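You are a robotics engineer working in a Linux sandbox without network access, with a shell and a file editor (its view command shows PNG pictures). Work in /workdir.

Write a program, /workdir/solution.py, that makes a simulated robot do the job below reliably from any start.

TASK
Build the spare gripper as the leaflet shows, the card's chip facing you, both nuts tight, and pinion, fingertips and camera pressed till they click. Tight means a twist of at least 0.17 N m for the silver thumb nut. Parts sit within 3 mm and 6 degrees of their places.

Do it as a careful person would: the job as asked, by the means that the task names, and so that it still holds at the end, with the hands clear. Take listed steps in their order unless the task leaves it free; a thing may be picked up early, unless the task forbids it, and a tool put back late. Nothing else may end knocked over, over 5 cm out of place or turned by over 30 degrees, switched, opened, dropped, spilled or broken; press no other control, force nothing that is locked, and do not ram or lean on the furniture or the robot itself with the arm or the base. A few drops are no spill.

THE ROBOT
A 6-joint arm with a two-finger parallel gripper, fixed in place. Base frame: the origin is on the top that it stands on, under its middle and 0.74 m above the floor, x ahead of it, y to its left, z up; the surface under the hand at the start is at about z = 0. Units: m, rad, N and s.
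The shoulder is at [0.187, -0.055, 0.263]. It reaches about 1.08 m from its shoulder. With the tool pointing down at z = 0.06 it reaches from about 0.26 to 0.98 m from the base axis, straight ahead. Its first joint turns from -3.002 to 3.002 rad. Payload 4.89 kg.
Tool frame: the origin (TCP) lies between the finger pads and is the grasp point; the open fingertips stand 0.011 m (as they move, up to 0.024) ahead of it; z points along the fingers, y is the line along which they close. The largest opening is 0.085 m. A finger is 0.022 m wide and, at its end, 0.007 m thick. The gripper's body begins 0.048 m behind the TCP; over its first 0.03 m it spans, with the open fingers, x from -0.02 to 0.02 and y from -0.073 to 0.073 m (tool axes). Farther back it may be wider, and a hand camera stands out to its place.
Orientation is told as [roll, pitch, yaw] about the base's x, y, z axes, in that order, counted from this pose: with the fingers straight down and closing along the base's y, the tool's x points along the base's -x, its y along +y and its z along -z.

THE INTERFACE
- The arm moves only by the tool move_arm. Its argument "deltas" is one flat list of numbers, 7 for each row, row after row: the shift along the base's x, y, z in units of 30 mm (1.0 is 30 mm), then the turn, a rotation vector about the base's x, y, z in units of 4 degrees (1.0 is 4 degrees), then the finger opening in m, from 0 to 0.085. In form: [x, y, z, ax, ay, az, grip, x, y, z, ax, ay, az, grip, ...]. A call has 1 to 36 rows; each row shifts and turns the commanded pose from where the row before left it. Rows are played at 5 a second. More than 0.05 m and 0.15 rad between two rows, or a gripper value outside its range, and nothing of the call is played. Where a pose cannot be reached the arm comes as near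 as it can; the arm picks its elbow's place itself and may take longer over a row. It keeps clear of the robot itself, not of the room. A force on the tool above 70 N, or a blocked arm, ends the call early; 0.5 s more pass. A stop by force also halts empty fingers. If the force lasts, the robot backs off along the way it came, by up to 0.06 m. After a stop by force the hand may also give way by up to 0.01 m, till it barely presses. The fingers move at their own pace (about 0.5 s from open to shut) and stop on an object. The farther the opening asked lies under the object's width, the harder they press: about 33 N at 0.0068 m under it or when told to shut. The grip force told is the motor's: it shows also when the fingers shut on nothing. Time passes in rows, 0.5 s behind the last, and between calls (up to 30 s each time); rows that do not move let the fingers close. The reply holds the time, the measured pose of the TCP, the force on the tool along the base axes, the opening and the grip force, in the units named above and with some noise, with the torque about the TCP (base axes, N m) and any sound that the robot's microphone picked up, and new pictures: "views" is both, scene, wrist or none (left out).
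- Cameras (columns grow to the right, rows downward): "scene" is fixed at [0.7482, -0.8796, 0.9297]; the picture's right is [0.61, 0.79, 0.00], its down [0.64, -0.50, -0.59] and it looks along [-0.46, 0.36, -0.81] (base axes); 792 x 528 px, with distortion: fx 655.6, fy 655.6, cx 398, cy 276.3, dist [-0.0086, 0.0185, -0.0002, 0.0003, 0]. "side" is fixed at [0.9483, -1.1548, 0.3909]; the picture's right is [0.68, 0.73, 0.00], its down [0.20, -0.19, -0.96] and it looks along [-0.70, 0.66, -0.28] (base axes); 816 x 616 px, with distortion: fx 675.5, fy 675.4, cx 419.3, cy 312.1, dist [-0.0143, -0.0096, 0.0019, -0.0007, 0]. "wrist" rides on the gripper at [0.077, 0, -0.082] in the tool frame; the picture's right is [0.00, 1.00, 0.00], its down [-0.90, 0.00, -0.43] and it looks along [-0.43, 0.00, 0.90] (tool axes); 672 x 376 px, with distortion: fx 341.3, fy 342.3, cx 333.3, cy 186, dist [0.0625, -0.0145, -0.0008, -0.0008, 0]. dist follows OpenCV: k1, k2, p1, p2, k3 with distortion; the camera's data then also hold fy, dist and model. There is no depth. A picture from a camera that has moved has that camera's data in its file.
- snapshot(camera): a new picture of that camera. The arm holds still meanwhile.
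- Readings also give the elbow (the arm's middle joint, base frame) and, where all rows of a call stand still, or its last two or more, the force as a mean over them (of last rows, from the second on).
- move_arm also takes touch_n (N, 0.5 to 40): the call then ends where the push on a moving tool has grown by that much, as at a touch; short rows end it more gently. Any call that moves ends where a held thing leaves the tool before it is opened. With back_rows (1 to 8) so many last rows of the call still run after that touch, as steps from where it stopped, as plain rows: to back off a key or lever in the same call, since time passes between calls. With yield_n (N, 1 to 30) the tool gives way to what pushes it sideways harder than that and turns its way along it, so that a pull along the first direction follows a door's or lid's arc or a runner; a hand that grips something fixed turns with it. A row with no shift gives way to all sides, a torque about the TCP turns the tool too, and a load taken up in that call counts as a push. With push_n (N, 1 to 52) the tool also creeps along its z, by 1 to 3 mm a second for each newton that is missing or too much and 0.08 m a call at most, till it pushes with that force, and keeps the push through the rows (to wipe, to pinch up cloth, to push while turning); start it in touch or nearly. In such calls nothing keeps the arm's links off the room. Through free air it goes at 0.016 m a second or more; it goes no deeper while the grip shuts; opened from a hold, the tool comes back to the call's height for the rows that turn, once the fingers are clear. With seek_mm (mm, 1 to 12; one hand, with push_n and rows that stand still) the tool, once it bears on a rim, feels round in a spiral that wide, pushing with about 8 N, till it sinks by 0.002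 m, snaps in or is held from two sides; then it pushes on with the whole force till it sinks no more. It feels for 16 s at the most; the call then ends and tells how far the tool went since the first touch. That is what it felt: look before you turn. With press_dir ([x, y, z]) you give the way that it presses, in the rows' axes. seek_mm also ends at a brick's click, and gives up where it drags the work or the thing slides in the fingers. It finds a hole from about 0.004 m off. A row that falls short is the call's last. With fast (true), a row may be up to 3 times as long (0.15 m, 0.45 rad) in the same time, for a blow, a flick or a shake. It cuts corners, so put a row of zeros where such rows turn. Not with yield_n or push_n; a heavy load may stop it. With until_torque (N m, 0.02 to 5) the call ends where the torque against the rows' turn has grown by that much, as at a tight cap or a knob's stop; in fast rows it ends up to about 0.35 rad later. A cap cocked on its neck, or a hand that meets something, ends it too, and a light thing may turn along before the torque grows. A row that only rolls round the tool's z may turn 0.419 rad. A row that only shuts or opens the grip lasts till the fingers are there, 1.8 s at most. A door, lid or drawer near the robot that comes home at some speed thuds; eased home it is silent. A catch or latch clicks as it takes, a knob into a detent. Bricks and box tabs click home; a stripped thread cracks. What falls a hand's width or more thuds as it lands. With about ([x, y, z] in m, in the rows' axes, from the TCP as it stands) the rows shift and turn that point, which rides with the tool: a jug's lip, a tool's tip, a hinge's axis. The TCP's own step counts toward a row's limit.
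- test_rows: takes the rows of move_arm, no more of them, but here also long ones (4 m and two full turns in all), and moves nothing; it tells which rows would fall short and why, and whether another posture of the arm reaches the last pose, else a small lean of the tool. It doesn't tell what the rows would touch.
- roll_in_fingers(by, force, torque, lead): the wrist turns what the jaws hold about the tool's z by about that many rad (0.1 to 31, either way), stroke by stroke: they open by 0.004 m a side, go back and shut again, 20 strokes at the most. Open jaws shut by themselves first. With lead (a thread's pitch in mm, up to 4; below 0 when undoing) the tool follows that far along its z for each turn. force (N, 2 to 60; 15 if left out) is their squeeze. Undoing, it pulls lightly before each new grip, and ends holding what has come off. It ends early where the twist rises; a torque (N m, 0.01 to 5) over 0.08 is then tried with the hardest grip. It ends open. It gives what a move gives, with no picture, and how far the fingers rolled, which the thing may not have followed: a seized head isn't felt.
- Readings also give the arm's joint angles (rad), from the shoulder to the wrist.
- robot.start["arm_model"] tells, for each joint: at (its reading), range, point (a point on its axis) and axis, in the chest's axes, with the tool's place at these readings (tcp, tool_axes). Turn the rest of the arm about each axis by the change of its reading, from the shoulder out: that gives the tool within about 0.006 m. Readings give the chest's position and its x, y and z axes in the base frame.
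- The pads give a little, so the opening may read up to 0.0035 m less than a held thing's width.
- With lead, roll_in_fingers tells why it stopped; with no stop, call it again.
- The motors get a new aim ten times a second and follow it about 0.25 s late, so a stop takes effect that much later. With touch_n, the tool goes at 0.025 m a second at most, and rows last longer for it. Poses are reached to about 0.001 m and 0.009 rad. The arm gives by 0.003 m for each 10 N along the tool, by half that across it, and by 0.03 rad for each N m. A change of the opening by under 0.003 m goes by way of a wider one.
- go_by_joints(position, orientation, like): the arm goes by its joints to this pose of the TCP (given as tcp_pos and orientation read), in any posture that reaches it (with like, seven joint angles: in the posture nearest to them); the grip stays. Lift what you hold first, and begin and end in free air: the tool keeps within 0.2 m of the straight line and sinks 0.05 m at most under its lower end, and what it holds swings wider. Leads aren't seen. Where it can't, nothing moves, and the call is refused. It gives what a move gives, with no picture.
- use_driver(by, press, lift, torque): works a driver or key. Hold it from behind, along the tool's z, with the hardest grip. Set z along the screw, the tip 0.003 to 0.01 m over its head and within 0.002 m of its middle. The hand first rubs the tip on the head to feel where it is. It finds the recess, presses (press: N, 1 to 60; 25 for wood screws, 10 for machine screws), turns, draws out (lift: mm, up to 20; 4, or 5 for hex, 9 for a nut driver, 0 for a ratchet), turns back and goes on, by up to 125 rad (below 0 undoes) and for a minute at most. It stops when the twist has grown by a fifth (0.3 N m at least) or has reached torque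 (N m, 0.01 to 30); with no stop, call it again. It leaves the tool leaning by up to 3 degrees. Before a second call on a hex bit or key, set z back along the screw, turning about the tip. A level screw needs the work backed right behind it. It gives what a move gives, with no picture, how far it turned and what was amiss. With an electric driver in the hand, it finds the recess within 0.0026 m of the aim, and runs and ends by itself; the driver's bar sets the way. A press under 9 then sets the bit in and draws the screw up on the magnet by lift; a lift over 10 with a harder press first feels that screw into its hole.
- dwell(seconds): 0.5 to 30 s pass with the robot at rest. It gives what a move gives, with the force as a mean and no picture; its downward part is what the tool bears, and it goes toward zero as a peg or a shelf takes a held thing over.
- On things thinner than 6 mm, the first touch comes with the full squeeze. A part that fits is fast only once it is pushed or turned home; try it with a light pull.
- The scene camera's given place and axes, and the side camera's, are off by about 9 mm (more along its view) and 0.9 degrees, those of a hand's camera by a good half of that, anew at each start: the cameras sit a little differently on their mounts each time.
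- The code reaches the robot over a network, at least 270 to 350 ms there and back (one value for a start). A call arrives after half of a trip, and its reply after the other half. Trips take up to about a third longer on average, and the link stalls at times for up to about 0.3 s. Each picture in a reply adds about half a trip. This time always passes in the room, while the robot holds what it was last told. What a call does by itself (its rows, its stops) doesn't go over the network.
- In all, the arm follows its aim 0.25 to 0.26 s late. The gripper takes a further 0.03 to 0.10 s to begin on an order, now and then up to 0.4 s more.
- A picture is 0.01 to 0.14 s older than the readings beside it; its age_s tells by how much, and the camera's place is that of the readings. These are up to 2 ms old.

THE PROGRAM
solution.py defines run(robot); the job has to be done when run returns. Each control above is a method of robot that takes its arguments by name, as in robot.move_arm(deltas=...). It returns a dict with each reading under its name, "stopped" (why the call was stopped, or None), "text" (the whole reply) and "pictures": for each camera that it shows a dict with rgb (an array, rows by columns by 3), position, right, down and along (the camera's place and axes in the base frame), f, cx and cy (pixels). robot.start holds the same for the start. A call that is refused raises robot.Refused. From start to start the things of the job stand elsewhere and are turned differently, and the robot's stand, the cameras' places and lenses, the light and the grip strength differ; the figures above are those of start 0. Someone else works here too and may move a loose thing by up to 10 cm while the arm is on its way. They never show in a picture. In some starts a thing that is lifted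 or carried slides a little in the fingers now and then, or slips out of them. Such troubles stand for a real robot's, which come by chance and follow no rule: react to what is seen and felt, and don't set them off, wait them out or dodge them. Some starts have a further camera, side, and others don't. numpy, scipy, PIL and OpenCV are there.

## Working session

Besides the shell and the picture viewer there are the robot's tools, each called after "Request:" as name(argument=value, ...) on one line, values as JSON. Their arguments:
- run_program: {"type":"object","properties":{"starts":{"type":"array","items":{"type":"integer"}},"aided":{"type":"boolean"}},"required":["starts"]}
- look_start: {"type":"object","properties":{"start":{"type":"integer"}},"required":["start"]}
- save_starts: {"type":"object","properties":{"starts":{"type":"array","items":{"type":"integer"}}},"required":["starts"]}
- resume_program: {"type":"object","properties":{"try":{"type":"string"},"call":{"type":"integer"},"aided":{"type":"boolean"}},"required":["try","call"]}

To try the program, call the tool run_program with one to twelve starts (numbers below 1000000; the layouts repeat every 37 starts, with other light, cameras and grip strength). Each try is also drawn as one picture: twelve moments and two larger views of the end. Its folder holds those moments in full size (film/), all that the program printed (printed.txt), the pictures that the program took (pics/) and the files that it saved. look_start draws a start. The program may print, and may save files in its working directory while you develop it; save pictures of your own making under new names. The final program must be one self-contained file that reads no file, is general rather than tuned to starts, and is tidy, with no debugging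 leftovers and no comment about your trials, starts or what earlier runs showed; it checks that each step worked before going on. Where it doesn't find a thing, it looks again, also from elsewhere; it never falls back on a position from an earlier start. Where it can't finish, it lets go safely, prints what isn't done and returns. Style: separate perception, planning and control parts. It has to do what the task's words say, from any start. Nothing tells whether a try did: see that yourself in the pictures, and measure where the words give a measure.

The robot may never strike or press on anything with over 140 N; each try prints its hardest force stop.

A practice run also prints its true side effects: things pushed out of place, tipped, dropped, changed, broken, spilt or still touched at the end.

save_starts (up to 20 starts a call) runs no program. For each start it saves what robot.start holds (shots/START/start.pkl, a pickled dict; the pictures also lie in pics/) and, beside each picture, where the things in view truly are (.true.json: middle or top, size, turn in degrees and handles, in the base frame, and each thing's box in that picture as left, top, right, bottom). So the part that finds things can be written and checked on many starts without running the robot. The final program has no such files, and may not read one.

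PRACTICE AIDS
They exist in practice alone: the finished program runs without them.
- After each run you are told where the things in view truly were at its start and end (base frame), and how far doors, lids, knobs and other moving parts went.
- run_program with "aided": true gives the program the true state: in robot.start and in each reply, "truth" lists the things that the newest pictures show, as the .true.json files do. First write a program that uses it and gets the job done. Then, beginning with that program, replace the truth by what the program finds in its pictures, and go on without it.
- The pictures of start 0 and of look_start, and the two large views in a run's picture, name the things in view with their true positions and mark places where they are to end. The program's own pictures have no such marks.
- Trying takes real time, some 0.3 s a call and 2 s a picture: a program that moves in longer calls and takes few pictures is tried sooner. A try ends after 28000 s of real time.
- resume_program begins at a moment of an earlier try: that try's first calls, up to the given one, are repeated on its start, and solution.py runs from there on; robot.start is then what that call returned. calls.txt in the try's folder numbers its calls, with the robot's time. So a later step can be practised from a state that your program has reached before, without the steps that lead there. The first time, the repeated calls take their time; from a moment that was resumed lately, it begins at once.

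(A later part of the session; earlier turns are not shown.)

View /workdir/tmp/a.png

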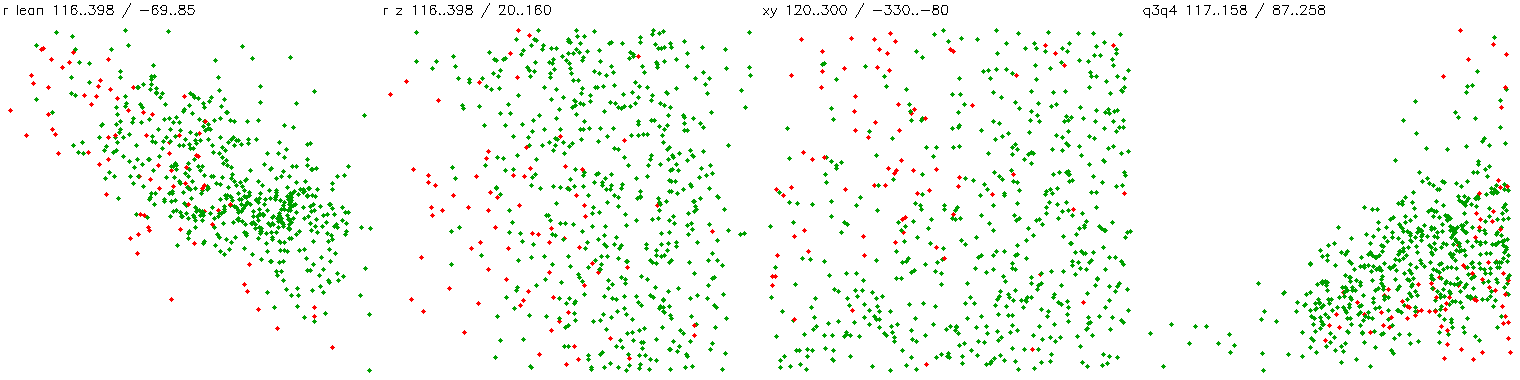

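```bash
cd /workdir && ls && wc -l src/*.py
```

```text
dev
pics
runs
shots
solution.py
src
start0
tmp
   102 src/10_geometry.py
   155 src/20_shape.py
   185 src/30_kit.py
   468 src/40_perception.py
   497 src/50_planning.py
   195 src/60_arm.py
   155 src/65_lookout.py
   368 src/70_job.py
  2125 total
```

```bash
cd /workdir && cat src/10_geometry.py src/30_kit.py src/50_planning.py
```

```text
"""Builds the spare gripper as its leaflet shows.

The file has five parts: geometry, the shapes of the kit, perception, planning and control.
Lengths are in metres and angles in radians, except in the drawings of the shapes (millimetres).
A pose is a 4 x 4 matrix.
"""
import heapq
import itertools
import re
from dataclasses import dataclass, field, replace
from functools import cached_property, lru_cache, partial

import cv2
import numpy as np
from scipy.spatial import ConvexHull
from scipy.spatial.distance import cdist
from scipy.spatial.transform import Rotation

# ======================================================================================
# Geometry
# ======================================================================================

MM = 1e-3
DEG = np.pi / 180


def pose(position=(0, 0, 0), turn=(0, 0, 0)):
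    """The pose with this position and this rotation vector."""
    result = np.eye(4)
    result[:3, :3] = cv2.Rodrigues(np.array(turn, float))[0]
    result[:3, 3] = position
    return result


def upright(x, y, z=0.0, yaw=0.0):
    return pose((x, y, z), (0, 0, yaw))


def inverse(frame):
    result = np.eye(4)
    result[:3, :3] = frame[:3, :3].T
    result[:3, 3] = -frame[:3, :3].T @ frame[:3, 3]
    return result


def apply(frame, points):
    return np.asarray(points, float) @ frame[:3, :3].T + frame[:3, 3]


def shifted(frame, shift):
    result = frame.copy()
    result[:3, 3] += shift
    return result


def raised(frame, height):
    return shifted(frame, (0, 0, height))


def turn_between(start, end):
    """The rotation vector, in the outer axes, that takes one pose's axes to another's."""
    return Rotation.from_matrix(end[:3, :3] @ start[:3, :3].T).as_rotvec()


def alike(first, second, way, turn):
    return norm(first[:3, 3] - second[:3, 3]) < way and norm(turn_between(first, second)) < turn


def yaw_of(frame):
    return float(np.arctan2(-frame[0, 1], frame[1, 1]))


def slant_of(frame):
    """How far a thing's z is from pointing up."""
    return float(np.arccos(np.clip(frame[2, 2], -1, 1)))


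def lean_of(tool):
    """How far the fingers are from pointing down."""
    return np.pi - slant_of(tool)


def wrap(angle, period=2 * np.pi):
    return (angle + period / 2) % period - period / 2


def norm(vectors):
    return np.sqrt(np.einsum("...k,...k", vectors, vectors))


def unit(vectors):
    return vectors / np.maximum(norm(vectors)[..., None], 1e-12)


FINGERS_DOWN = pose(turn=(0, np.pi, 0))


def tool_pose(position, yaw=0.0, pitch=0.0):
    """Fingers down, closing along the base's y at yaw 0; pitch leans them about that line."""
    return upright(*position, yaw) @ pose(turn=(0, pitch, 0)) @ FINGERS_DOWN


# ======================================================================================
# The kit: each thing stands on z = 0 of its own frame, as it does on the bench
# ======================================================================================

@dataclass(eq=False)
class Kind:
    name: str
    shape: Shape
    colour: str
    period: float  # the turn about its z after which it is the same again; 0 for a round thing
    reversible: bool = False  # the same when upside down
    stands: bool = True  # steady when set upright on the bench

    @cached_property
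    def rests(self):
        """The ways in which it can lie on a level plane through the origin; the first is upright."""
        downs = [(0, 0, -1), (1, 0, 0)]
        downs += [(0, 1, 0)] if self.period > 0 else []
        downs += [(-1, 0, 0), (0, -1, 0)] if self.period > np.pi else []
        downs += [] if self.reversible else [(0, 0, 1)]
        faces = self.shape.steady_faces()
        found = [np.eye(4)]
        for down in downs[1:]:
            face = faces[np.argmax(faces[:, :3] @ down)]
            if face[:3] @ down > 0.8:
                turn = Rotation.align_vectors([(0, 0, -1)], [face[:3]])[0]
                found.append(pose((0, 0, -face[3]), turn.as_rotvec()))
        return found


@dataclass(eq=False)
class Thing:
    kind: Kind
    frame: np.ndarray

    @property
    def middle(self):
        return apply(self.frame, self.kind.shape.middle)

    @property
    def corners(self):
        return apply(self.frame, self.kind.shape.corners)

    def at(self, frame):
        return Thing(self.kind, frame)

    def distance(self, points):
        return self.kind.shape.distance(apply(inverse(self.frame), points))

    def apart_from(self, things):
        """The things, without this one or another estimate of it."""
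        return [other for other in things if other.kind is not self.kind or norm(other.middle - self.middle) > 7 * MM]


def draw_housing():
    """x points to the front, y along the racks."""
    solids = [box(0, 0, 97.1, 138.4, 0, 7.3, "silver"), box(3, 0, 130, 47.8, 26.6, 33.2, "dark"),
              cylinder(0, 0, 33, 33.2, 43.3, "dark"), box(56.2, 0, 18.4, 30.5, 33.2, 51.5, "dark"),
              box(-54, 0, 10, 44.9, 33.2, 48.45, "dark")]
    for side in (-1, 1):
        solids += [box(0, side * 59.05, 55.6, 73.5, 26.1, 61.5, "dark"),
                   box(side * 30.9, side * 35, 21.8, 21.6, 46.3, 61.5, "dark"),
                   box(0, side * 44, 24.7, 7.2, 61.5, 65.3, "dark"),
                   cylinder(0, side * 30, 5.5, 61.5, 92.75, "silver"),
                   cylinder(0, side * 87, 4.6, 61.5, 72, "silver"),
                   cylinder(side * 32, side * 35, 4.6, 61.5, 72, "silver")]
        for end in (-1, 1):
            solids += [cylinder(end * 40.3, side * 59.9, 9.3, 7.3, 11.9, "silver"),
                       box(end * 25.9, side * 64.05, 3.8, 27.5, 61.5, 65.4, "dark")]
    mouths = [circle(0, 0, 26.1, 43.3, 32), rectangle(56.2, 0, 9.5, 20.75, 51.5), rectangle(-54, 0, 2.5, 36.9, 48.45)]
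    return Shape(solids, mouths, spacing=2.5)


def draw_sleeve(diameter, height, bore, colour):
    return Shape([cylinder(0, 0, diameter, 0, height, colour)], [circle(0, 0, bore, z) for z in (0, height)], 1.0)


def draw_motor():
    return Shape([cylinder(0, 0, 24.6, 0, 15.5, "silver"), cylinder(0, 0, 24.6, 15.5, 27.5, "brass"),
                  cylinder(0, 0, 3.8, 27.5, 36.3, "silver")])


def draw_rack():
    return Shape([box(-57, -0.2, 19.85, 34.4, 0, 14.6, "white"), box(9.9, -12.6, 113.9, 9.65, 0, 9.6, "white"),
                  box(-56.9, 5.5, 11.6, 11.3, 14.6, 30.6, "white")])


def draw_cover():
    holes = [circle(x, 0, 7.2, z) for x in (-30, 30) for z in (0, 7.7)]
    return Shape([box(0, 0, 91.7, 55.7, 0, 7.7, "teal")], holes, spacing=2.0)


def draw_nut():
    return Shape([cylinder(0, 0, 13.6, 0, 6.6, "silver"), cylinder(0, 0, 23.9, 6.6, 16.8, "silver")],
                 [circle(0, 0, 9.65, 16.8), circle(0, 0, 7.2, 0)], spacing=1.2)


def draw_bracket():
    return Shape([box(0, 0, 19.7, 7.8, 0, 59.2, "silver"), box(0, 0, 27.5, 17, 59.2, 63.4, "silver"),
                  box(0, 0, 15.4, 7.8, 63.4, 72.6, "silver")])


def draw_card():
    """The chip is on the side of -y."""
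    return Shape([box(0, 0, 35.8, 1.6, 0, 45.7, "green"), box(0, -1.5, 14, 1.4, 16.4, 30.2, "dark")])


def draw_finger():
    """It leans toward +x."""
    profile = [(-15, 17), (5, 17), (14.85, 46.2), (14.85, 59.35), (-1.1, 59.35)]
    arm = loft(*([(x, y, z) for x, z in profile] for y in (-9.75, 9.75)), "orange")
    return Shape([box(-5, 0, 19.9, 19.5, 0, 17, "orange"), arm, box(6.95, 0, 7.6, 13.4, 59.35, 72.6, "orange")],
                 [rectangle(-5, 0, 12.6, 12.6, 0)])


def draw_fingertip():
    mouth, seam = rectangle(0, 0, 8.6, 14.6, 0), rectangle(0, 0, 15.7, 21.9, 14)
    return Shape([box(0, 0, 15.7, 21.9, 0, 23.15, "dark")], [mouth, seam], spacing=1.2)


def draw_camera():
    lenses = [cylinder(x, 0, 12.3, 28.1, 29.6, "silver") for x in (-10, 10)]
    return Shape([box(0, 0, 32.3, 23.1, 0, 9, "dark"), box(0, 0, 38.8, 23.1, 9, 28.1, "dark")] + lenses,
                 [rectangle(0, 0, 16.6, 8.6, 0)])


def draw_holder():
    return Shape([box(0, 0, 140, 50, 0, 7.7, "wood"), box(-35, 0, 48.5, 12.1, 7.7, 23.5, "wood"),
                  box(40, 0, 32, 20, 7.7, 23.5, "wood")], spacing=2.0)


def draw_leaflet():
    """It leans back from its lower edge, toward -x."""
    profile = [(0, 0), (-150.5, 260.7), (-152.6, 259.5), (-2.8, 0)]
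    return Shape([loft(*([(x, y, z) for x, z in profile] for y in (-211, 211)), "paper")], spacing=8.0)


def draw_palm():
    """The robot's own palm, camera and wrist flange, in the tool's frame."""
    return Shape([box(0, 0, 40, 60, -72, -62, "dark"), box(0, 0, 75, 85, -150, -72, "dark"),
                  box(62, 0, 66, 34, -130, -72, "dark"), box(-50, 0, 30, 40, -140, -95, "dark")], spacing=6.0)


@lru_cache(maxsize=None)
def jaws_at(opening_mm):
    """The robot's own fingers and their links, in the tool's frame."""
    pad, tip = opening_mm / 2, fingertip_lead(opening_mm * MM) / MM
    links = [((22, pad, pad + 7.5, tip), (22, pad, pad + 7.5, tip - 38)),
             ((15, pad + 6, pad + 13, tip - 4), (27, pad + 2, pad + 32, tip - 48)),
             ((39, pad + 1, pad + 14, tip - 39), (39, 6, 20, -78)),
             ((27, pad + 18, pad + 32, tip - 48), (27, 50, 69, -62 - 0.3 * opening_mm))]
    solids = [loft(*(rectangle(0, side * (inner + outer) / 2, width, outer - inner, z)
                     for width, inner, outer, z in ends), "dark") for ends in links for side in (-1, 1)]
    return Kind("jaws", Shape(solids, spacing=3.0), "dark", np.pi)


def fingertip_lead(opening):
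    """How far the fingertips stand ahead of the TCP: each finger swings on a link."""
    return float(np.sqrt(0.0575 ** 2 - (opening / 2 - 0.0057) ** 2) - 0.033)


PALM = Kind("palm", draw_palm(), "dark", 2 * np.pi)
LEAFLET = Kind("leaflet", draw_leaflet(), "paper", 2 * np.pi)
HOUSING = Kind("housing", draw_housing(), "dark", 2 * np.pi)
HOLDER = Kind("holder", draw_holder(), "wood", 2 * np.pi)
MOTOR = Kind("motor", draw_motor(), "brass", 0)
PINION = Kind("pinion", draw_sleeve(23.5, 8.9, 4.35, "brass"), "brass", 0, reversible=True)
SPACER = Kind("spacer", draw_sleeve(13.7, 11.4, 6.75, "blue"), "blue", 0, reversible=True)
ROLLER = Kind("roller", draw_sleeve(15.6, 8.3, 6.07, "silver"), "silver", 0, reversible=True)
STOP = Kind("end stop", draw_sleeve(13.85, 13.2, 5.75, "red"), "red", 0, reversible=True)
RACK = Kind("rack", draw_rack(), "white", 2 * np.pi)
COVER = Kind("cover", draw_cover(), "teal", np.pi, reversible=True)
NUT = Kind("thumb nut", draw_nut(), "silver", 0)
BRACKET = Kind("bracket", draw_bracket(), "silver", np.pi, stands=False)
CARD = Kind("card", draw_card(), "green", 2 * np.pi, stands=False)
FINGER = Kind("finger", draw_finger(), "orange", 2 * np.pi)
TIP = Kind("fingertip", draw_fingertip(), "dark", np.pi)
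CAMERA = Kind("camera", draw_camera(), "dark", np.pi)
SLOTS = {CARD: (-35, 0, 8), BRACKET: (40, 0, 8)}  # where they stand in the holder


def in_slot(holder, kind):
    return Thing(kind, holder.frame @ pose(np.array(SLOTS[kind]) * MM))


# ======================================================================================
# Planning: the leaflet's steps, and what is known of the bench
# ======================================================================================

@dataclass(eq=False)
class Step:
    name: str
    kind: Kind
    place: tuple  # x, y, z (mm) and yaw (degrees) in the housing's frame
    depth: float  # how far (mm) the part goes down its pin or into its socket
    fixing: str = "sits"
    reach: float = 1.0  # how near (mm) to the part's foot the fingertips may go there
    side: str = None  # the rack that the part slides with


STEPS = [
    Step("motor", MOTOR, (0, 0, 34, 0), 10, reach=11),
    Step("pinion", PINION, (0, 0, 63.5, 0), 7.5, "clicks"),
    Step("left spacer", SPACER, (0, -30, 62, 0), 31),
    Step("right spacer", SPACER, (0, 30, 62, 0), 31),
    Step("back roller", ROLLER, (-32, -35, 62, 0), 10),
    Step("front roller", ROLLER, (32, 35, 62, 0), 10),
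    Step("left end stop", STOP, (0, -87, 62, 0), 10),
    Step("right end stop", STOP, (0, 87, 62, 0), 10),
    Step("left rack", RACK, (5.5, -9.7, 62, 90), 12, side="left"),
    Step("right rack", RACK, (-5.5, 9.7, 62, -90), 12, side="right"),
    Step("cover", COVER, (0, 0, 74, 90), 19),
    Step("left nut", NUT, (0, -30, 82, 0), 11, "screws", reach=4),
    Step("right nut", NUT, (0, 30, 82, 0), 11, "screws", reach=4),
    Step("bracket", BRACKET, (56.2, 0, 34, 90), 18),
    Step("card", CARD, (-54, 0, 34, 90), 15, reach=29),
    Step("left finger", FINGER, (0, -61.6, 77, 90), 16, side="left"),
    Step("right finger", FINGER, (0, 61.6, 77, -90), 16, side="right"),
    Step("left fingertip", TIP, (0, -54.65, 136, 90), 14, "clicks", side="left"),
    Step("right fingertip", TIP, (0, 54.65, 136, 90), 14, "clicks", side="right"),
    Step("camera", CAMERA, (56.2, 0, 97, 90), 10, "clicks"),
]
THREAD_LENGTH = 6 * MM  # a nut that is set on its stud stands this far above its seat
THREAD_PITCH_MM = 1.0
NUT_TORQUE = 0.25


@dataclass
class World:
    housing: Thing = None
    done: list = field(default_factory=list)  # the names of the finished steps
    slides: dict = field(default_factory=lambda: {"left": 0.0, "right": 0.0})  # each rack's way from its place
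    loose: list = field(default_factory=list)
    scenery: list = field(default_factory=list)

    def goal(self, step):
        """The step's part in its place, with its rack as it stands now."""
        x, y, z = np.array(step.place[:3]) * MM
        local = upright(x, y + self.slides.get(step.side, 0.0), z, step.place[3] * DEG)
        return Thing(step.kind, self.housing.frame @ local)

    def mounted(self, side=None):
        return [self.goal(step) for step in STEPS if step.name in self.done and side in (None, step.side)]

    @property
    def things(self):
        return ([self.housing] if self.housing else []) + self.mounted() + self.loose + self.scenery

    @property
    def ceiling(self):
        """A level well over all that stands on the bench, the leaflet aside."""
        return 0.02 + max([HOUSING.shape.high[2]] + [thing.corners[:, 2].max() for thing in self.mounted() + self.loose])

    def free_spot(self):
        """The roomiest place on the bench in front of the housing."""
        grid = itertools.product(np.arange(0.0, 0.17, 0.02), np.arange(-0.24, 0.25, 0.02), (0.01,))
        spots = apply(self.housing.frame, list(grid))
        room = np.min([thing.distance(spots) for thing in self.things], axis=0)
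        return spots[np.argmax(np.minimum(room, 0.09) - 0.1 * abs(norm(spots[:, :2]) - 0.62)), :2]


# ======================================================================================
# Planning: poses that keep hand and arm clear
# ======================================================================================

HEADROOM = 0.012  # how far the hand and its load keep from what they pass
CARRY_LEVEL = 0.035  # parts are carried low, so that they don't fall far if they slip


class ArmModel:
    """The arm's joints, from the model that the robot gives."""

    GIRTHS = (0.095, 0.07, 0.06)  # the room that the forearm and the two wrist links need round their middle lines
< truncated lines 376-470 >
...ther.frame[2, :3], margin))
    return lift


def overhead(tool, movers, level, things=()):
    """The pose above the tool's at which the movers that ride with it are over a level, and well over the things."""
    return raised(tool, max(level - lowest(movers), lift_over(movers, things, HEADROOM)))


def blend(start, end, share, spin=0.0):
    """A pose on the straight way between two, turning by spin about the vertical."""
    rest = turn_between(start, upright(0, 0, 0, -spin) @ end)
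    frame = upright(0, 0, 0, share * spin) @ pose(turn=share * rest) @ start
    frame[:3, 3] = start[:3, 3] + share * (end[:3, 3] - start[:3, 3])
    return frame


def course(stops, longest, softly=True):
    """The poses of a move through the stops, with short steps at its ends."""
    marks = np.cumsum([0] + [max(norm(end[:3, 3] - start[:3, 3]), 0.3 * norm(turn_between(start, end)), 1e-7)
                             for start, end in zip(stops, stops[1:])])
    poses, done = [], 0.0
    while done < marks[-1]:
        done += min(longest, 0.35 * done + 1.5 * MM, 0.5 * (marks[-1] - done) + (0.4 if softly else 4) * MM)
        place = np.interp(done, marks, np.arange(len(marks)))
        leg = min(int(place), len(stops) - 2)
        poses.append(blend(stops[leg], stops[leg + 1], place - leg))
    return poses


def crossing(model, world, start, end, above):
    """The poses by which the hand goes from over one pose to over another. above(tool) tells how high it must be."""
    spin = model.spin(start, end)
    turn = abs(spin) + norm(turn_between(start, upright(0, 0, 0, -spin) @ end))
    shares = np.linspace(0, 1, 2 + int((norm(end[:2, 3] - start[:2, 3]) + 0.1 * turn) / HEADROOM))
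    tools = [above(shifted(tool, (0, 0, -tool[2, 3]))) for share in shares for tool in [blend(start, end, share, spin)]]
    for i, tool in enumerate(tools):
        higher = (raised(tool, lift) for lift in np.arange(0, 0.2, 0.02))
        tools[i] = next((other for other in higher if model.solve(other, world.scenery) is not None), tool)
    needed = np.array([tool[2, 3] for tool in tools])
    needed[[0, -1]] = np.maximum(needed[[0, -1]], (start[2, 3], end[2, 3]))
    heights = (needed - 1.5 * HEADROOM * abs(np.subtract.outer(range(len(tools)), range(len(tools))))).max(1)
    heights = np.minimum(np.maximum.accumulate(heights), np.maximum.accumulate(heights[::-1])[::-1])
    return [raised(tool, height - tool[2, 3]) for tool, height in zip(tools, heights)]


def viewpoints(model, mount, target, distance, angles, things):
    """Free tool poses, with the given yaws and leans, at which the wrist camera looks at a point."""
    for yaw, lean in angles:
        tool = tool_pose((0, 0, 0), yaw, lean)
        for further in (0.0, 0.04, 0.08):
            placed = shifted(tool, target - apply(tool @ mount, (0, 0, distance + further)))
            hand = hand_at(placed, WIDE_OPEN)
            if lowest(hand) > 0.03 and room_between(hand, things, 0.02) > 0.015:
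                if model.solve(placed, things) is not None:
                    yield placed
                    break


# ======================================================================================
# Planning: grips, and ways to take a part from where it lies to where it should be
# ======================================================================================

WIDE_OPEN = 0.085
PAD_HALF_WIDTH = 11 * MM
PAD_ENGAGED = 19 * MM  # no more of the pads' length is used
MOST_LEAN = 61 * DEG
SET_DOWN_DROP = 6 * MM  # a part that is turned over may be let go this far above the bench
FIRM, BARE = 3 * MM, 0.7 * MM  # how far within the pads' rims a part should be, and must be


@dataclass(eq=False)
class Grip:
    kind: Kind
    width: float
    tool: np.ndarray  # in the part's frame
    contact: np.ndarray  # the middle of what the pads touch, in the part's frame
    merit: float = 0.0

    def part_at(self, tool):
        return Thing(self.kind, tool @ inverse(self.tool))

    def pivot_at(self, tool):
        """The contact, with the tool's axes."""
        return tool @ pose(apply(inverse(self.tool), self.contact))

    def as_seen(self, tool, part):
        """The grip with the part seen so: the pads leave it free only to slide and swing in their plane."""
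        planned, seen = inverse(self.tool), inverse(tool) @ part.frame
        frame = pose(turn=turn_between(planned, seen) * (0, 1, 0)) @ planned
        frame = shifted(frame, (apply(seen, self.contact) - apply(frame, self.contact)) * (1, 0, 1))
        return replace(self, tool=inverse(frame))

    def turned_round(self):
        half = upright(0, 0, 0, np.pi)
        return replace(self, tool=half @ self.tool, contact=apply(half, self.contact))


@dataclass(eq=False)
class Pinch:
    """Two opposite sides of a part that the pads can hold (in mm and degrees)."""
    kind: Kind
    width: float
    breadth: float  # 0 for a round side
    heights: tuple
    yaw: float = 0  # the pads close along the part's y, turned by this
    middle: tuple = (0, 0)
    on_a_shoulder: bool = False  # the part is wider below these sides
    merit: float = 0.0

    @cached_property
    def patch(self):
        """Points midway between the two sides."""
        across = np.linspace(-0.5, 0.5, 1 + 2 * round(self.breadth / 2)) * self.breadth
        grid = itertools.product(across, (0,), np.linspace(*self.heights, 24))
        return apply(upright(*self.middle, 0, self.yaw * DEG), list(grid)) * MM

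    def attitudes(self):
        """The tool's axes, in the part's frame, for pads that come from all round."""
        flips = (0, 180) if self.kind.period > np.pi else (0,)
        leans = range(-70, 71, 10) if self.on_a_shoulder else range(-180, 180, 10)
        return [tool_pose((0, 0, 0), (self.yaw + flip) * DEG, lean * DEG) for flip in flips for lean in leans]

    def grips(self, attitude, floors, least_hold):
        """Grips with these axes whose fingertips stay above the floors (planes in the part's frame)."""
        axes, middle, width = attitude[:3, :3], self.patch.mean(0), self.width * MM
        across, _, along = ((self.patch - middle) @ axes).T
        floors = np.array(floors + [(0, 0, 1, -(self.heights[0] + 1) * MM)] * self.on_a_shoulder)
        rim = np.array(list(itertools.product((-PAD_HALF_WIDTH, PAD_HALF_WIDTH), (-1, 1), (0,))))
        rim[:, 1] *= width / 2 + 10 * MM
        for aside in np.array([0, -3, 3, -6, 6, -10, 10, -15, 15]) * MM:
            inside = PAD_HALF_WIDTH - abs(across - aside)
            if inside.max() < least_hold:
                continue
            heights = (middle + (rim + (aside, 0, 0)) @ axes.T) @ floors[:, :3].T + floors[:, 3]
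            deepest = min(along[inside > 0].min() + PAD_ENGAGED, (heights / -(floors[:, :3] @ axes[:, 2])).min())
            for tip in deepest - np.array([0, 3.5, 8]) * MM:
                holds = np.minimum(inside, tip - along)
                if holds.max() >= least_hold:
                    tool = shifted(attitude, middle + axes @ (aside, 0, tip - fingertip_lead(width)))
                    merit = self.merit + (holds.max() - 0.3 * abs(aside) - 0.4 * (deepest - tip)) / (10 * MM)
                    yield Grip(self.kind, width, tool, self.patch[holds > 0].mean(0), merit)


PINCHES = [
    Pinch(MOTOR, 24.6, 0, (0, 27.5)),
    Pinch(PINION, 23.5, 0, (0, 8.9)),
    Pinch(SPACER, 13.7, 0, (0, 11.4)),
    Pinch(ROLLER, 15.6, 0, (0, 8.3)),
    Pinch(STOP, 13.85, 0, (0, 13.2)),
    Pinch(RACK, 11.6, 11.3, (14.6, 30.6), 90, (-56.9, 5.5), on_a_shoulder=True),
    Pinch(RACK, 34.4, 19.85, (0, 14.6), 0, (-57, -0.2), merit=-0.4),
    Pinch(RACK, 9.65, 30, (0, 9.6), 0, (-8, -12.6), merit=-0.6),
    Pinch(COVER, 55.7, 60, (0, 7.7)),
    Pinch(NUT, 23.9, 0, (6.6, 16.8)),
    Pinch(BRACKET, 17, 27.5, (59.2, 63.4)),
    Pinch(BRACKET, 27.5, 17, (59.2, 63.4), 90, merit=-0.3),
    Pinch(CARD, 35.8, 1.6, (0, 45.7), 90),
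    Pinch(FINGER, 19.5, 16, (35, 59.35), 0, (5, 0)),
    Pinch(FINGER, 7.6, 13.4, (59.35, 72.6), 90, (6.95, 0), on_a_shoulder=True, merit=-0.1),
    Pinch(TIP, 15.7, 21.9, (0, 23.15), 90),
    Pinch(TIP, 21.9, 15.7, (0, 23.15), merit=-0.1),
    Pinch(CAMERA, 23.1, 38.8, (0, 28.1)),
    Pinch(CAMERA, 38.8, 23.1, (9, 28.1), 90, merit=-0.3),
]


def symmetries(kind, round_step=15 * DEG):
    """The turns that leave a thing as it was."""
    turns = [upright(0, 0, 0, yaw) for yaw in np.arange(0, 2 * np.pi - 0.01, kind.period or round_step)]
    over = pose((0, 0, kind.shape.high[2]), (np.pi, 0, 0))
    return turns + [turn @ over for turn in turns if kind.reversible]


@dataclass(eq=False)
class Site:
    """Where a part lies or is to be put: the poses that count as the same, and how low the fingertips may go."""
    part: Thing
    frames: np.ndarray
    floor: float
    step: Step = None  # the step whose place this is

    def frames_for(self, attitude):
        """The poses at which a tool with these axes in the part's frame comes from above and closes level."""
        tools = self.frames @ attitude
        rolls = np.where(-tools[:, 2, 2] > np.cos(MOST_LEAN), abs(tools[:, 2, 1]), 1.0)
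        return list(self.frames[rolls < min(rolls.min() + 0.02, 0.45)])

    def floor_in(self, frame):
        return frame[2] - (0, 0, 0, self.floor)


def site_of(part):
    thickness = np.ptp(part.corners[:, 2])
    floor = max(0.0, lowest([part])) + min(MM, 0.1 * thickness)
    return Site(part, part.frame @ np.array(symmetries(part.kind)), floor)


def targets(world, step):
    """Where a part for the step may be put: its place, else a free spot, as nearly upright as can be."""
    kind, goal = step.kind, world.goal(step)
    yield Site(goal, goal.frame @ np.array(symmetries(kind)), goal.frame[2, 3] + step.reach * MM, step)
    for rest in sorted(kind.rests, key=slant_of)[0 if kind.stands else 1:]:
        centred = shifted(rest, (0, 0, SET_DOWN_DROP) - apply(rest, kind.shape.middle) * (1, 1, 0))
        spot = world.free_spot()
        frames = np.array([upright(*spot, 0, yaw) @ centred @ turn
                           for yaw in np.arange(0, 360, 30) * DEG for turn in symmetries(kind, np.pi)])
        yield Site(Thing(kind, frames[0]), frames, 2 * MM)


@dataclass(eq=False)
class Stance:
    """The hand at a part, before it closes or after it has opened."""
    site: Site
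    part: Thing
    grip: Grip
    opening: float
    merit: float

    @property
    def tool(self):
        return self.part.frame @ self.grip.tool


PICK_GAPS, PUT_GAPS = (6 * MM, 3.5 * MM), (2.5 * MM,)
BEST_STANCE = 0.5


def reachable(model, world, site, grip):
    """The site's poses at which the arm can come down with this grip, each with a merit for the wrist's slack."""
    things, ceiling = world.things, world.ceiling
    for frame in site.frames_for(grip.tool):
        tool = frame @ grip.tool
        angles = model.solve(tool, things)
        high = overhead(tool, hand_at(tool, grip.width), ceiling)
        if angles is not None and model.solve(high, world.scenery) is not None:
            yield frame, -0.02 * angles[-1] ** 2


def stances(world, site, frames, grip, gaps):
    """The ways to put the hand round the part at these poses without touching anything, the best first."""
    others = site.part.apart_from(world.things)
    enough = gaps[0] + 2 * MM
    found = []
    for (frame, slack), gap in itertools.product(frames, gaps):
        tool, opening = frame @ grip.tool, grip.width + 2 * gap
        jaws, palm = hand_at(tool, opening)
        if lowest([jaws]) < -0.2 * MM or lowest([palm]) < 5 * MM:
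            continue
        room = room_between([jaws, palm], others, min(enough, gap + 2 * MM))
        if room > 0.3 * MM and lift_over([jaws, palm], others, 0.0) == 0:
            merit = BEST_STANCE * np.sqrt(room / enough) + slack
            found.append(Stance(site, site.part.at(frame), grip, opening, merit))
    return sorted(found, key=lambda stance: -stance.merit)


def best_first(entries):
    """Yields results by merit. An entry is (merit, result), or (highest merit, function giving more entries)."""
    queue, order = [], itertools.count()
    while True:
        for merit, item in entries:
            heapq.heappush(queue, (-merit, next(order), item))
        if not queue:
            return
        item = heapq.heappop(queue)[2]
        entries = item() if callable(item) else ()
        if not callable(item):
            yield item


def transfers(model, world, parts, target, least_hold):
    """Stances for picking up one of the parts so that it can be put at the target, the best first."""
    def with_grip(source, picks, puts, grip, merit):
        if room_between(hand_at(grip.tool, grip.width + 3 * MM), [Thing(grip.kind, np.eye(4))], MM) < 0.3 * MM:
            return []
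        return [(merit + put.merit + pick.merit, pick) for put in stances(world, target, puts, grip, PUT_GAPS)[:1]
                for pick in stances(world, source, picks, grip, PICK_GAPS)[:4]]

    def with_attitude(source, grips, cost):
        picks = list(reachable(model, world, source, grips[0]))
        puts = list(reachable(model, world, target, grips[0])) if picks else []
        if not puts:
            return []
        best = 2 * BEST_STANCE + sum(max(slack for _, slack in frames) for frames in (picks, puts))
        return [(grip.merit - cost + best, partial(with_grip, source, picks, puts, grip, grip.merit - cost))
                for grip in grips[:10]]

    entries = []
    for source, pinch in itertools.product(map(site_of, parts), PINCHES):
        for attitude in pinch.attitudes() if pinch.kind is source.part.kind else ():
            ends = [(site, frame) for site in (source, target) for frame in site.frames_for(attitude)[:1]]
            floors = [site.floor_in(frame) for site, frame in ends]
            grips = list(pinch.grips(attitude, floors, least_hold)) if len(ends) == 2 else []
            if grips:
                grips.sort(key=lambda grip: -grip.merit)
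                leans = np.array([lean_of(frame @ attitude) for _, frame in ends])
                cost = (leans + leans ** 2).sum()
                entries.append((grips[0].merit - cost + 2 * BEST_STANCE, partial(with_attitude, source, grips, cost)))
    return best_first(entries)


def picks_for(model, world, step):
    """Stances for picking up a part for the step: straight for its place if that can be, else for a free spot."""
    parts = [thing for thing in world.loose if thing.kind is step.kind]
    for least_hold in (FIRM, BARE) if step.kind.stands else (BARE,):
        for target in targets(world, step):
            yield from transfers(model, world, parts, target, least_hold)


def puts_for(model, world, sites, grip):
    """Stances for putting a held part down at the first of the sites that allows it."""
    for site in sites:
        yield from stances(world, site, list(reachable(model, world, site, grip)), grip, PUT_GAPS)[:4]
```

```bash
cd /workdir && sed -n 78,185p src/50_planning.py
```

```text
# Planning: poses that keep hand and arm clear
# ======================================================================================

HEADROOM = 0.012  # how far the hand and its load keep from what they pass
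CARRY_LEVEL = 0.035  # parts are carried low, so that they don't fall far if they slip


class ArmModel:
    """The arm's joints, from the model that the robot gives."""

    GIRTHS = (0.095, 0.07, 0.06)  # the room that the forearm and the two wrist links need round their middle lines
    REARMOST = -0.105  # the least x of those lines: the robot stands with its back to a wall

    def __init__(self, start):
        model = start["arm_model"]
        real = [i for i, axis in enumerate(model["axis"]) if any(axis)]
        self.rest = np.array(model["at"])[real]
        self.limits = np.array(model["range"])[real] + (0.1, -0.1)
        self.limits[2, 0] += 0.11  # the elbow stays bent
        self.points = np.array(model["point"])[real] + start["chest position"]
        self.axes = unit(np.array(model["axis"])[real])
        self.tool = pose(np.add(model["tcp"], start["chest position"]))
        self.tool[:3, :3] = Rotation.from_matrix(np.array(model["tool_axes"]).T).as_matrix()

    def joints_at(self, angles):
        """Points on the joints' axes, those axes, and the tool's pose."""
        moved, points, axes = np.eye(4), [], []
        for point, axis, change in zip(self.points, self.axes, angles - self.rest):
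            points.append(apply(moved, point))
            axes.append(moved[:3, :3] @ axis)
            turn = pose(turn=axis * change)
            moved = moved @ shifted(turn, point - apply(turn, point))
        return np.array(points), np.array(axes), moved @ self.tool

    def angles_for(self, tool):
        """The joint angles for a tool pose, in the posture of the start and whatever their limits; or None."""
        bearings = [np.arctan2(*(frame[:2, 3] - self.points[0, :2])[::-1]) for frame in (self.tool, tool)]
        angles = self.rest.copy()
        angles[0] += wrap(bearings[1] - bearings[0])
        angles[-1] += wrap(bearings[1] - bearings[0] - yaw_of(tool) + yaw_of(self.tool))
        for _ in range(20):
            points, axes, reached = self.joints_at(angles)
            error = np.r_[tool[:3, 3] - reached[:3, 3], turn_between(reached, tool)]
            if norm(error) < 1e-3:
                return np.r_[angles[:-1], wrap(angles[-1])]
            step = np.linalg.lstsq(np.c_[np.cross(axes, reached[:3, 3] - points), axes].T, error, rcond=None)[0]
            angles += step / max(1.0, abs(step).max() / 0.4)
        return None

    def solve(self, tool, things=()):
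        """The joint angles for a tool pose. None if it is out of reach, or the arm would be too near the things."""
        angles = self.angles_for(tool)
        if angles is None or ((angles < self.limits[:, 0]) | (angles > self.limits[:, 1])).any():
            return None
        joints = self.joints_at(angles)[0][2:]
        spine = np.vstack([np.linspace(start, end, 20) for start, end in zip(joints, joints[1:])])
        girths = np.repeat(self.GIRTHS, 20)
        for thing in things:
            shape = thing.kind.shape
            if norm(spine - thing.middle).min() < shape.radius + girths.max():
                gaps = cdist(spine, apply(thing.frame, shape.surface_points)).min(1) - girths
                if gaps.min() < 0 or thing.distance(spine).min() < girths.min():
                    return None
        return angles if spine[:, 2].min() > girths.min() and spine[:, 0].min() > self.REARMOST else None

    def spin(self, start, end):
        """The turn about the vertical that takes the hand from one pose to another within the wrist's range."""
        direct = wrap(yaw_of(end) - yaw_of(start))
        before, after = self.angles_for(start), self.angles_for(end)
        if before is None or after is None or abs(direct) + norm(end[:2, 3] - start[:2, 3]) < 0.05:
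            return direct
        change = after - before
        return direct + 2 * np.pi * round((change[0] - change[-1] - direct) / (2 * np.pi))


def hand_at(tool, opening):
    return [Thing(jaws_at(round(opening / MM)), tool), Thing(PALM, tool)]


def lowest(things):
    return min(thing.corners[:, 2].min() for thing in things)


def room_between(movers, things, enough):
    """The smallest gap between two groups of things, as far as it is under what is enough."""
    least = enough
    for pair in itertools.product(movers, things):
        if norm(pair[0].middle - pair[1].middle) > pair[0].kind.shape.radius + pair[1].kind.shape.radius + least:
            continue
        for one, other in (pair, pair[::-1]):
            shape = other.kind.shape
            points = apply(inverse(other.frame) @ one.frame, one.kind.shape.surface_points)
            near = ((points > shape.low - least) & (points < shape.high + least)).all(1)
            if near.any():
                least = min(least, float(shape.distance(points[near]).min()))
    return least


def lift_over(movers, things, margin):
    """How far one group of things must rise till nothing of another is over it, or within the margin of it."""
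    lift = 0.0
    for mover, thing in itertools.product(movers, things):
        if norm((mover.middle - thing.middle)[:2]) < mover.kind.shape.radius + thing.kind.shape.radius + margin:
            for one, other, up in ((mover, thing, 1), (thing, mover, -1)):
                points = apply(inverse(other.frame) @ one.frame, one.kind.shape.sparse_points)
                lift = max(lift, other.kind.shape.way_out(points, up * other.frame[2, :3], margin))
    return lift
```

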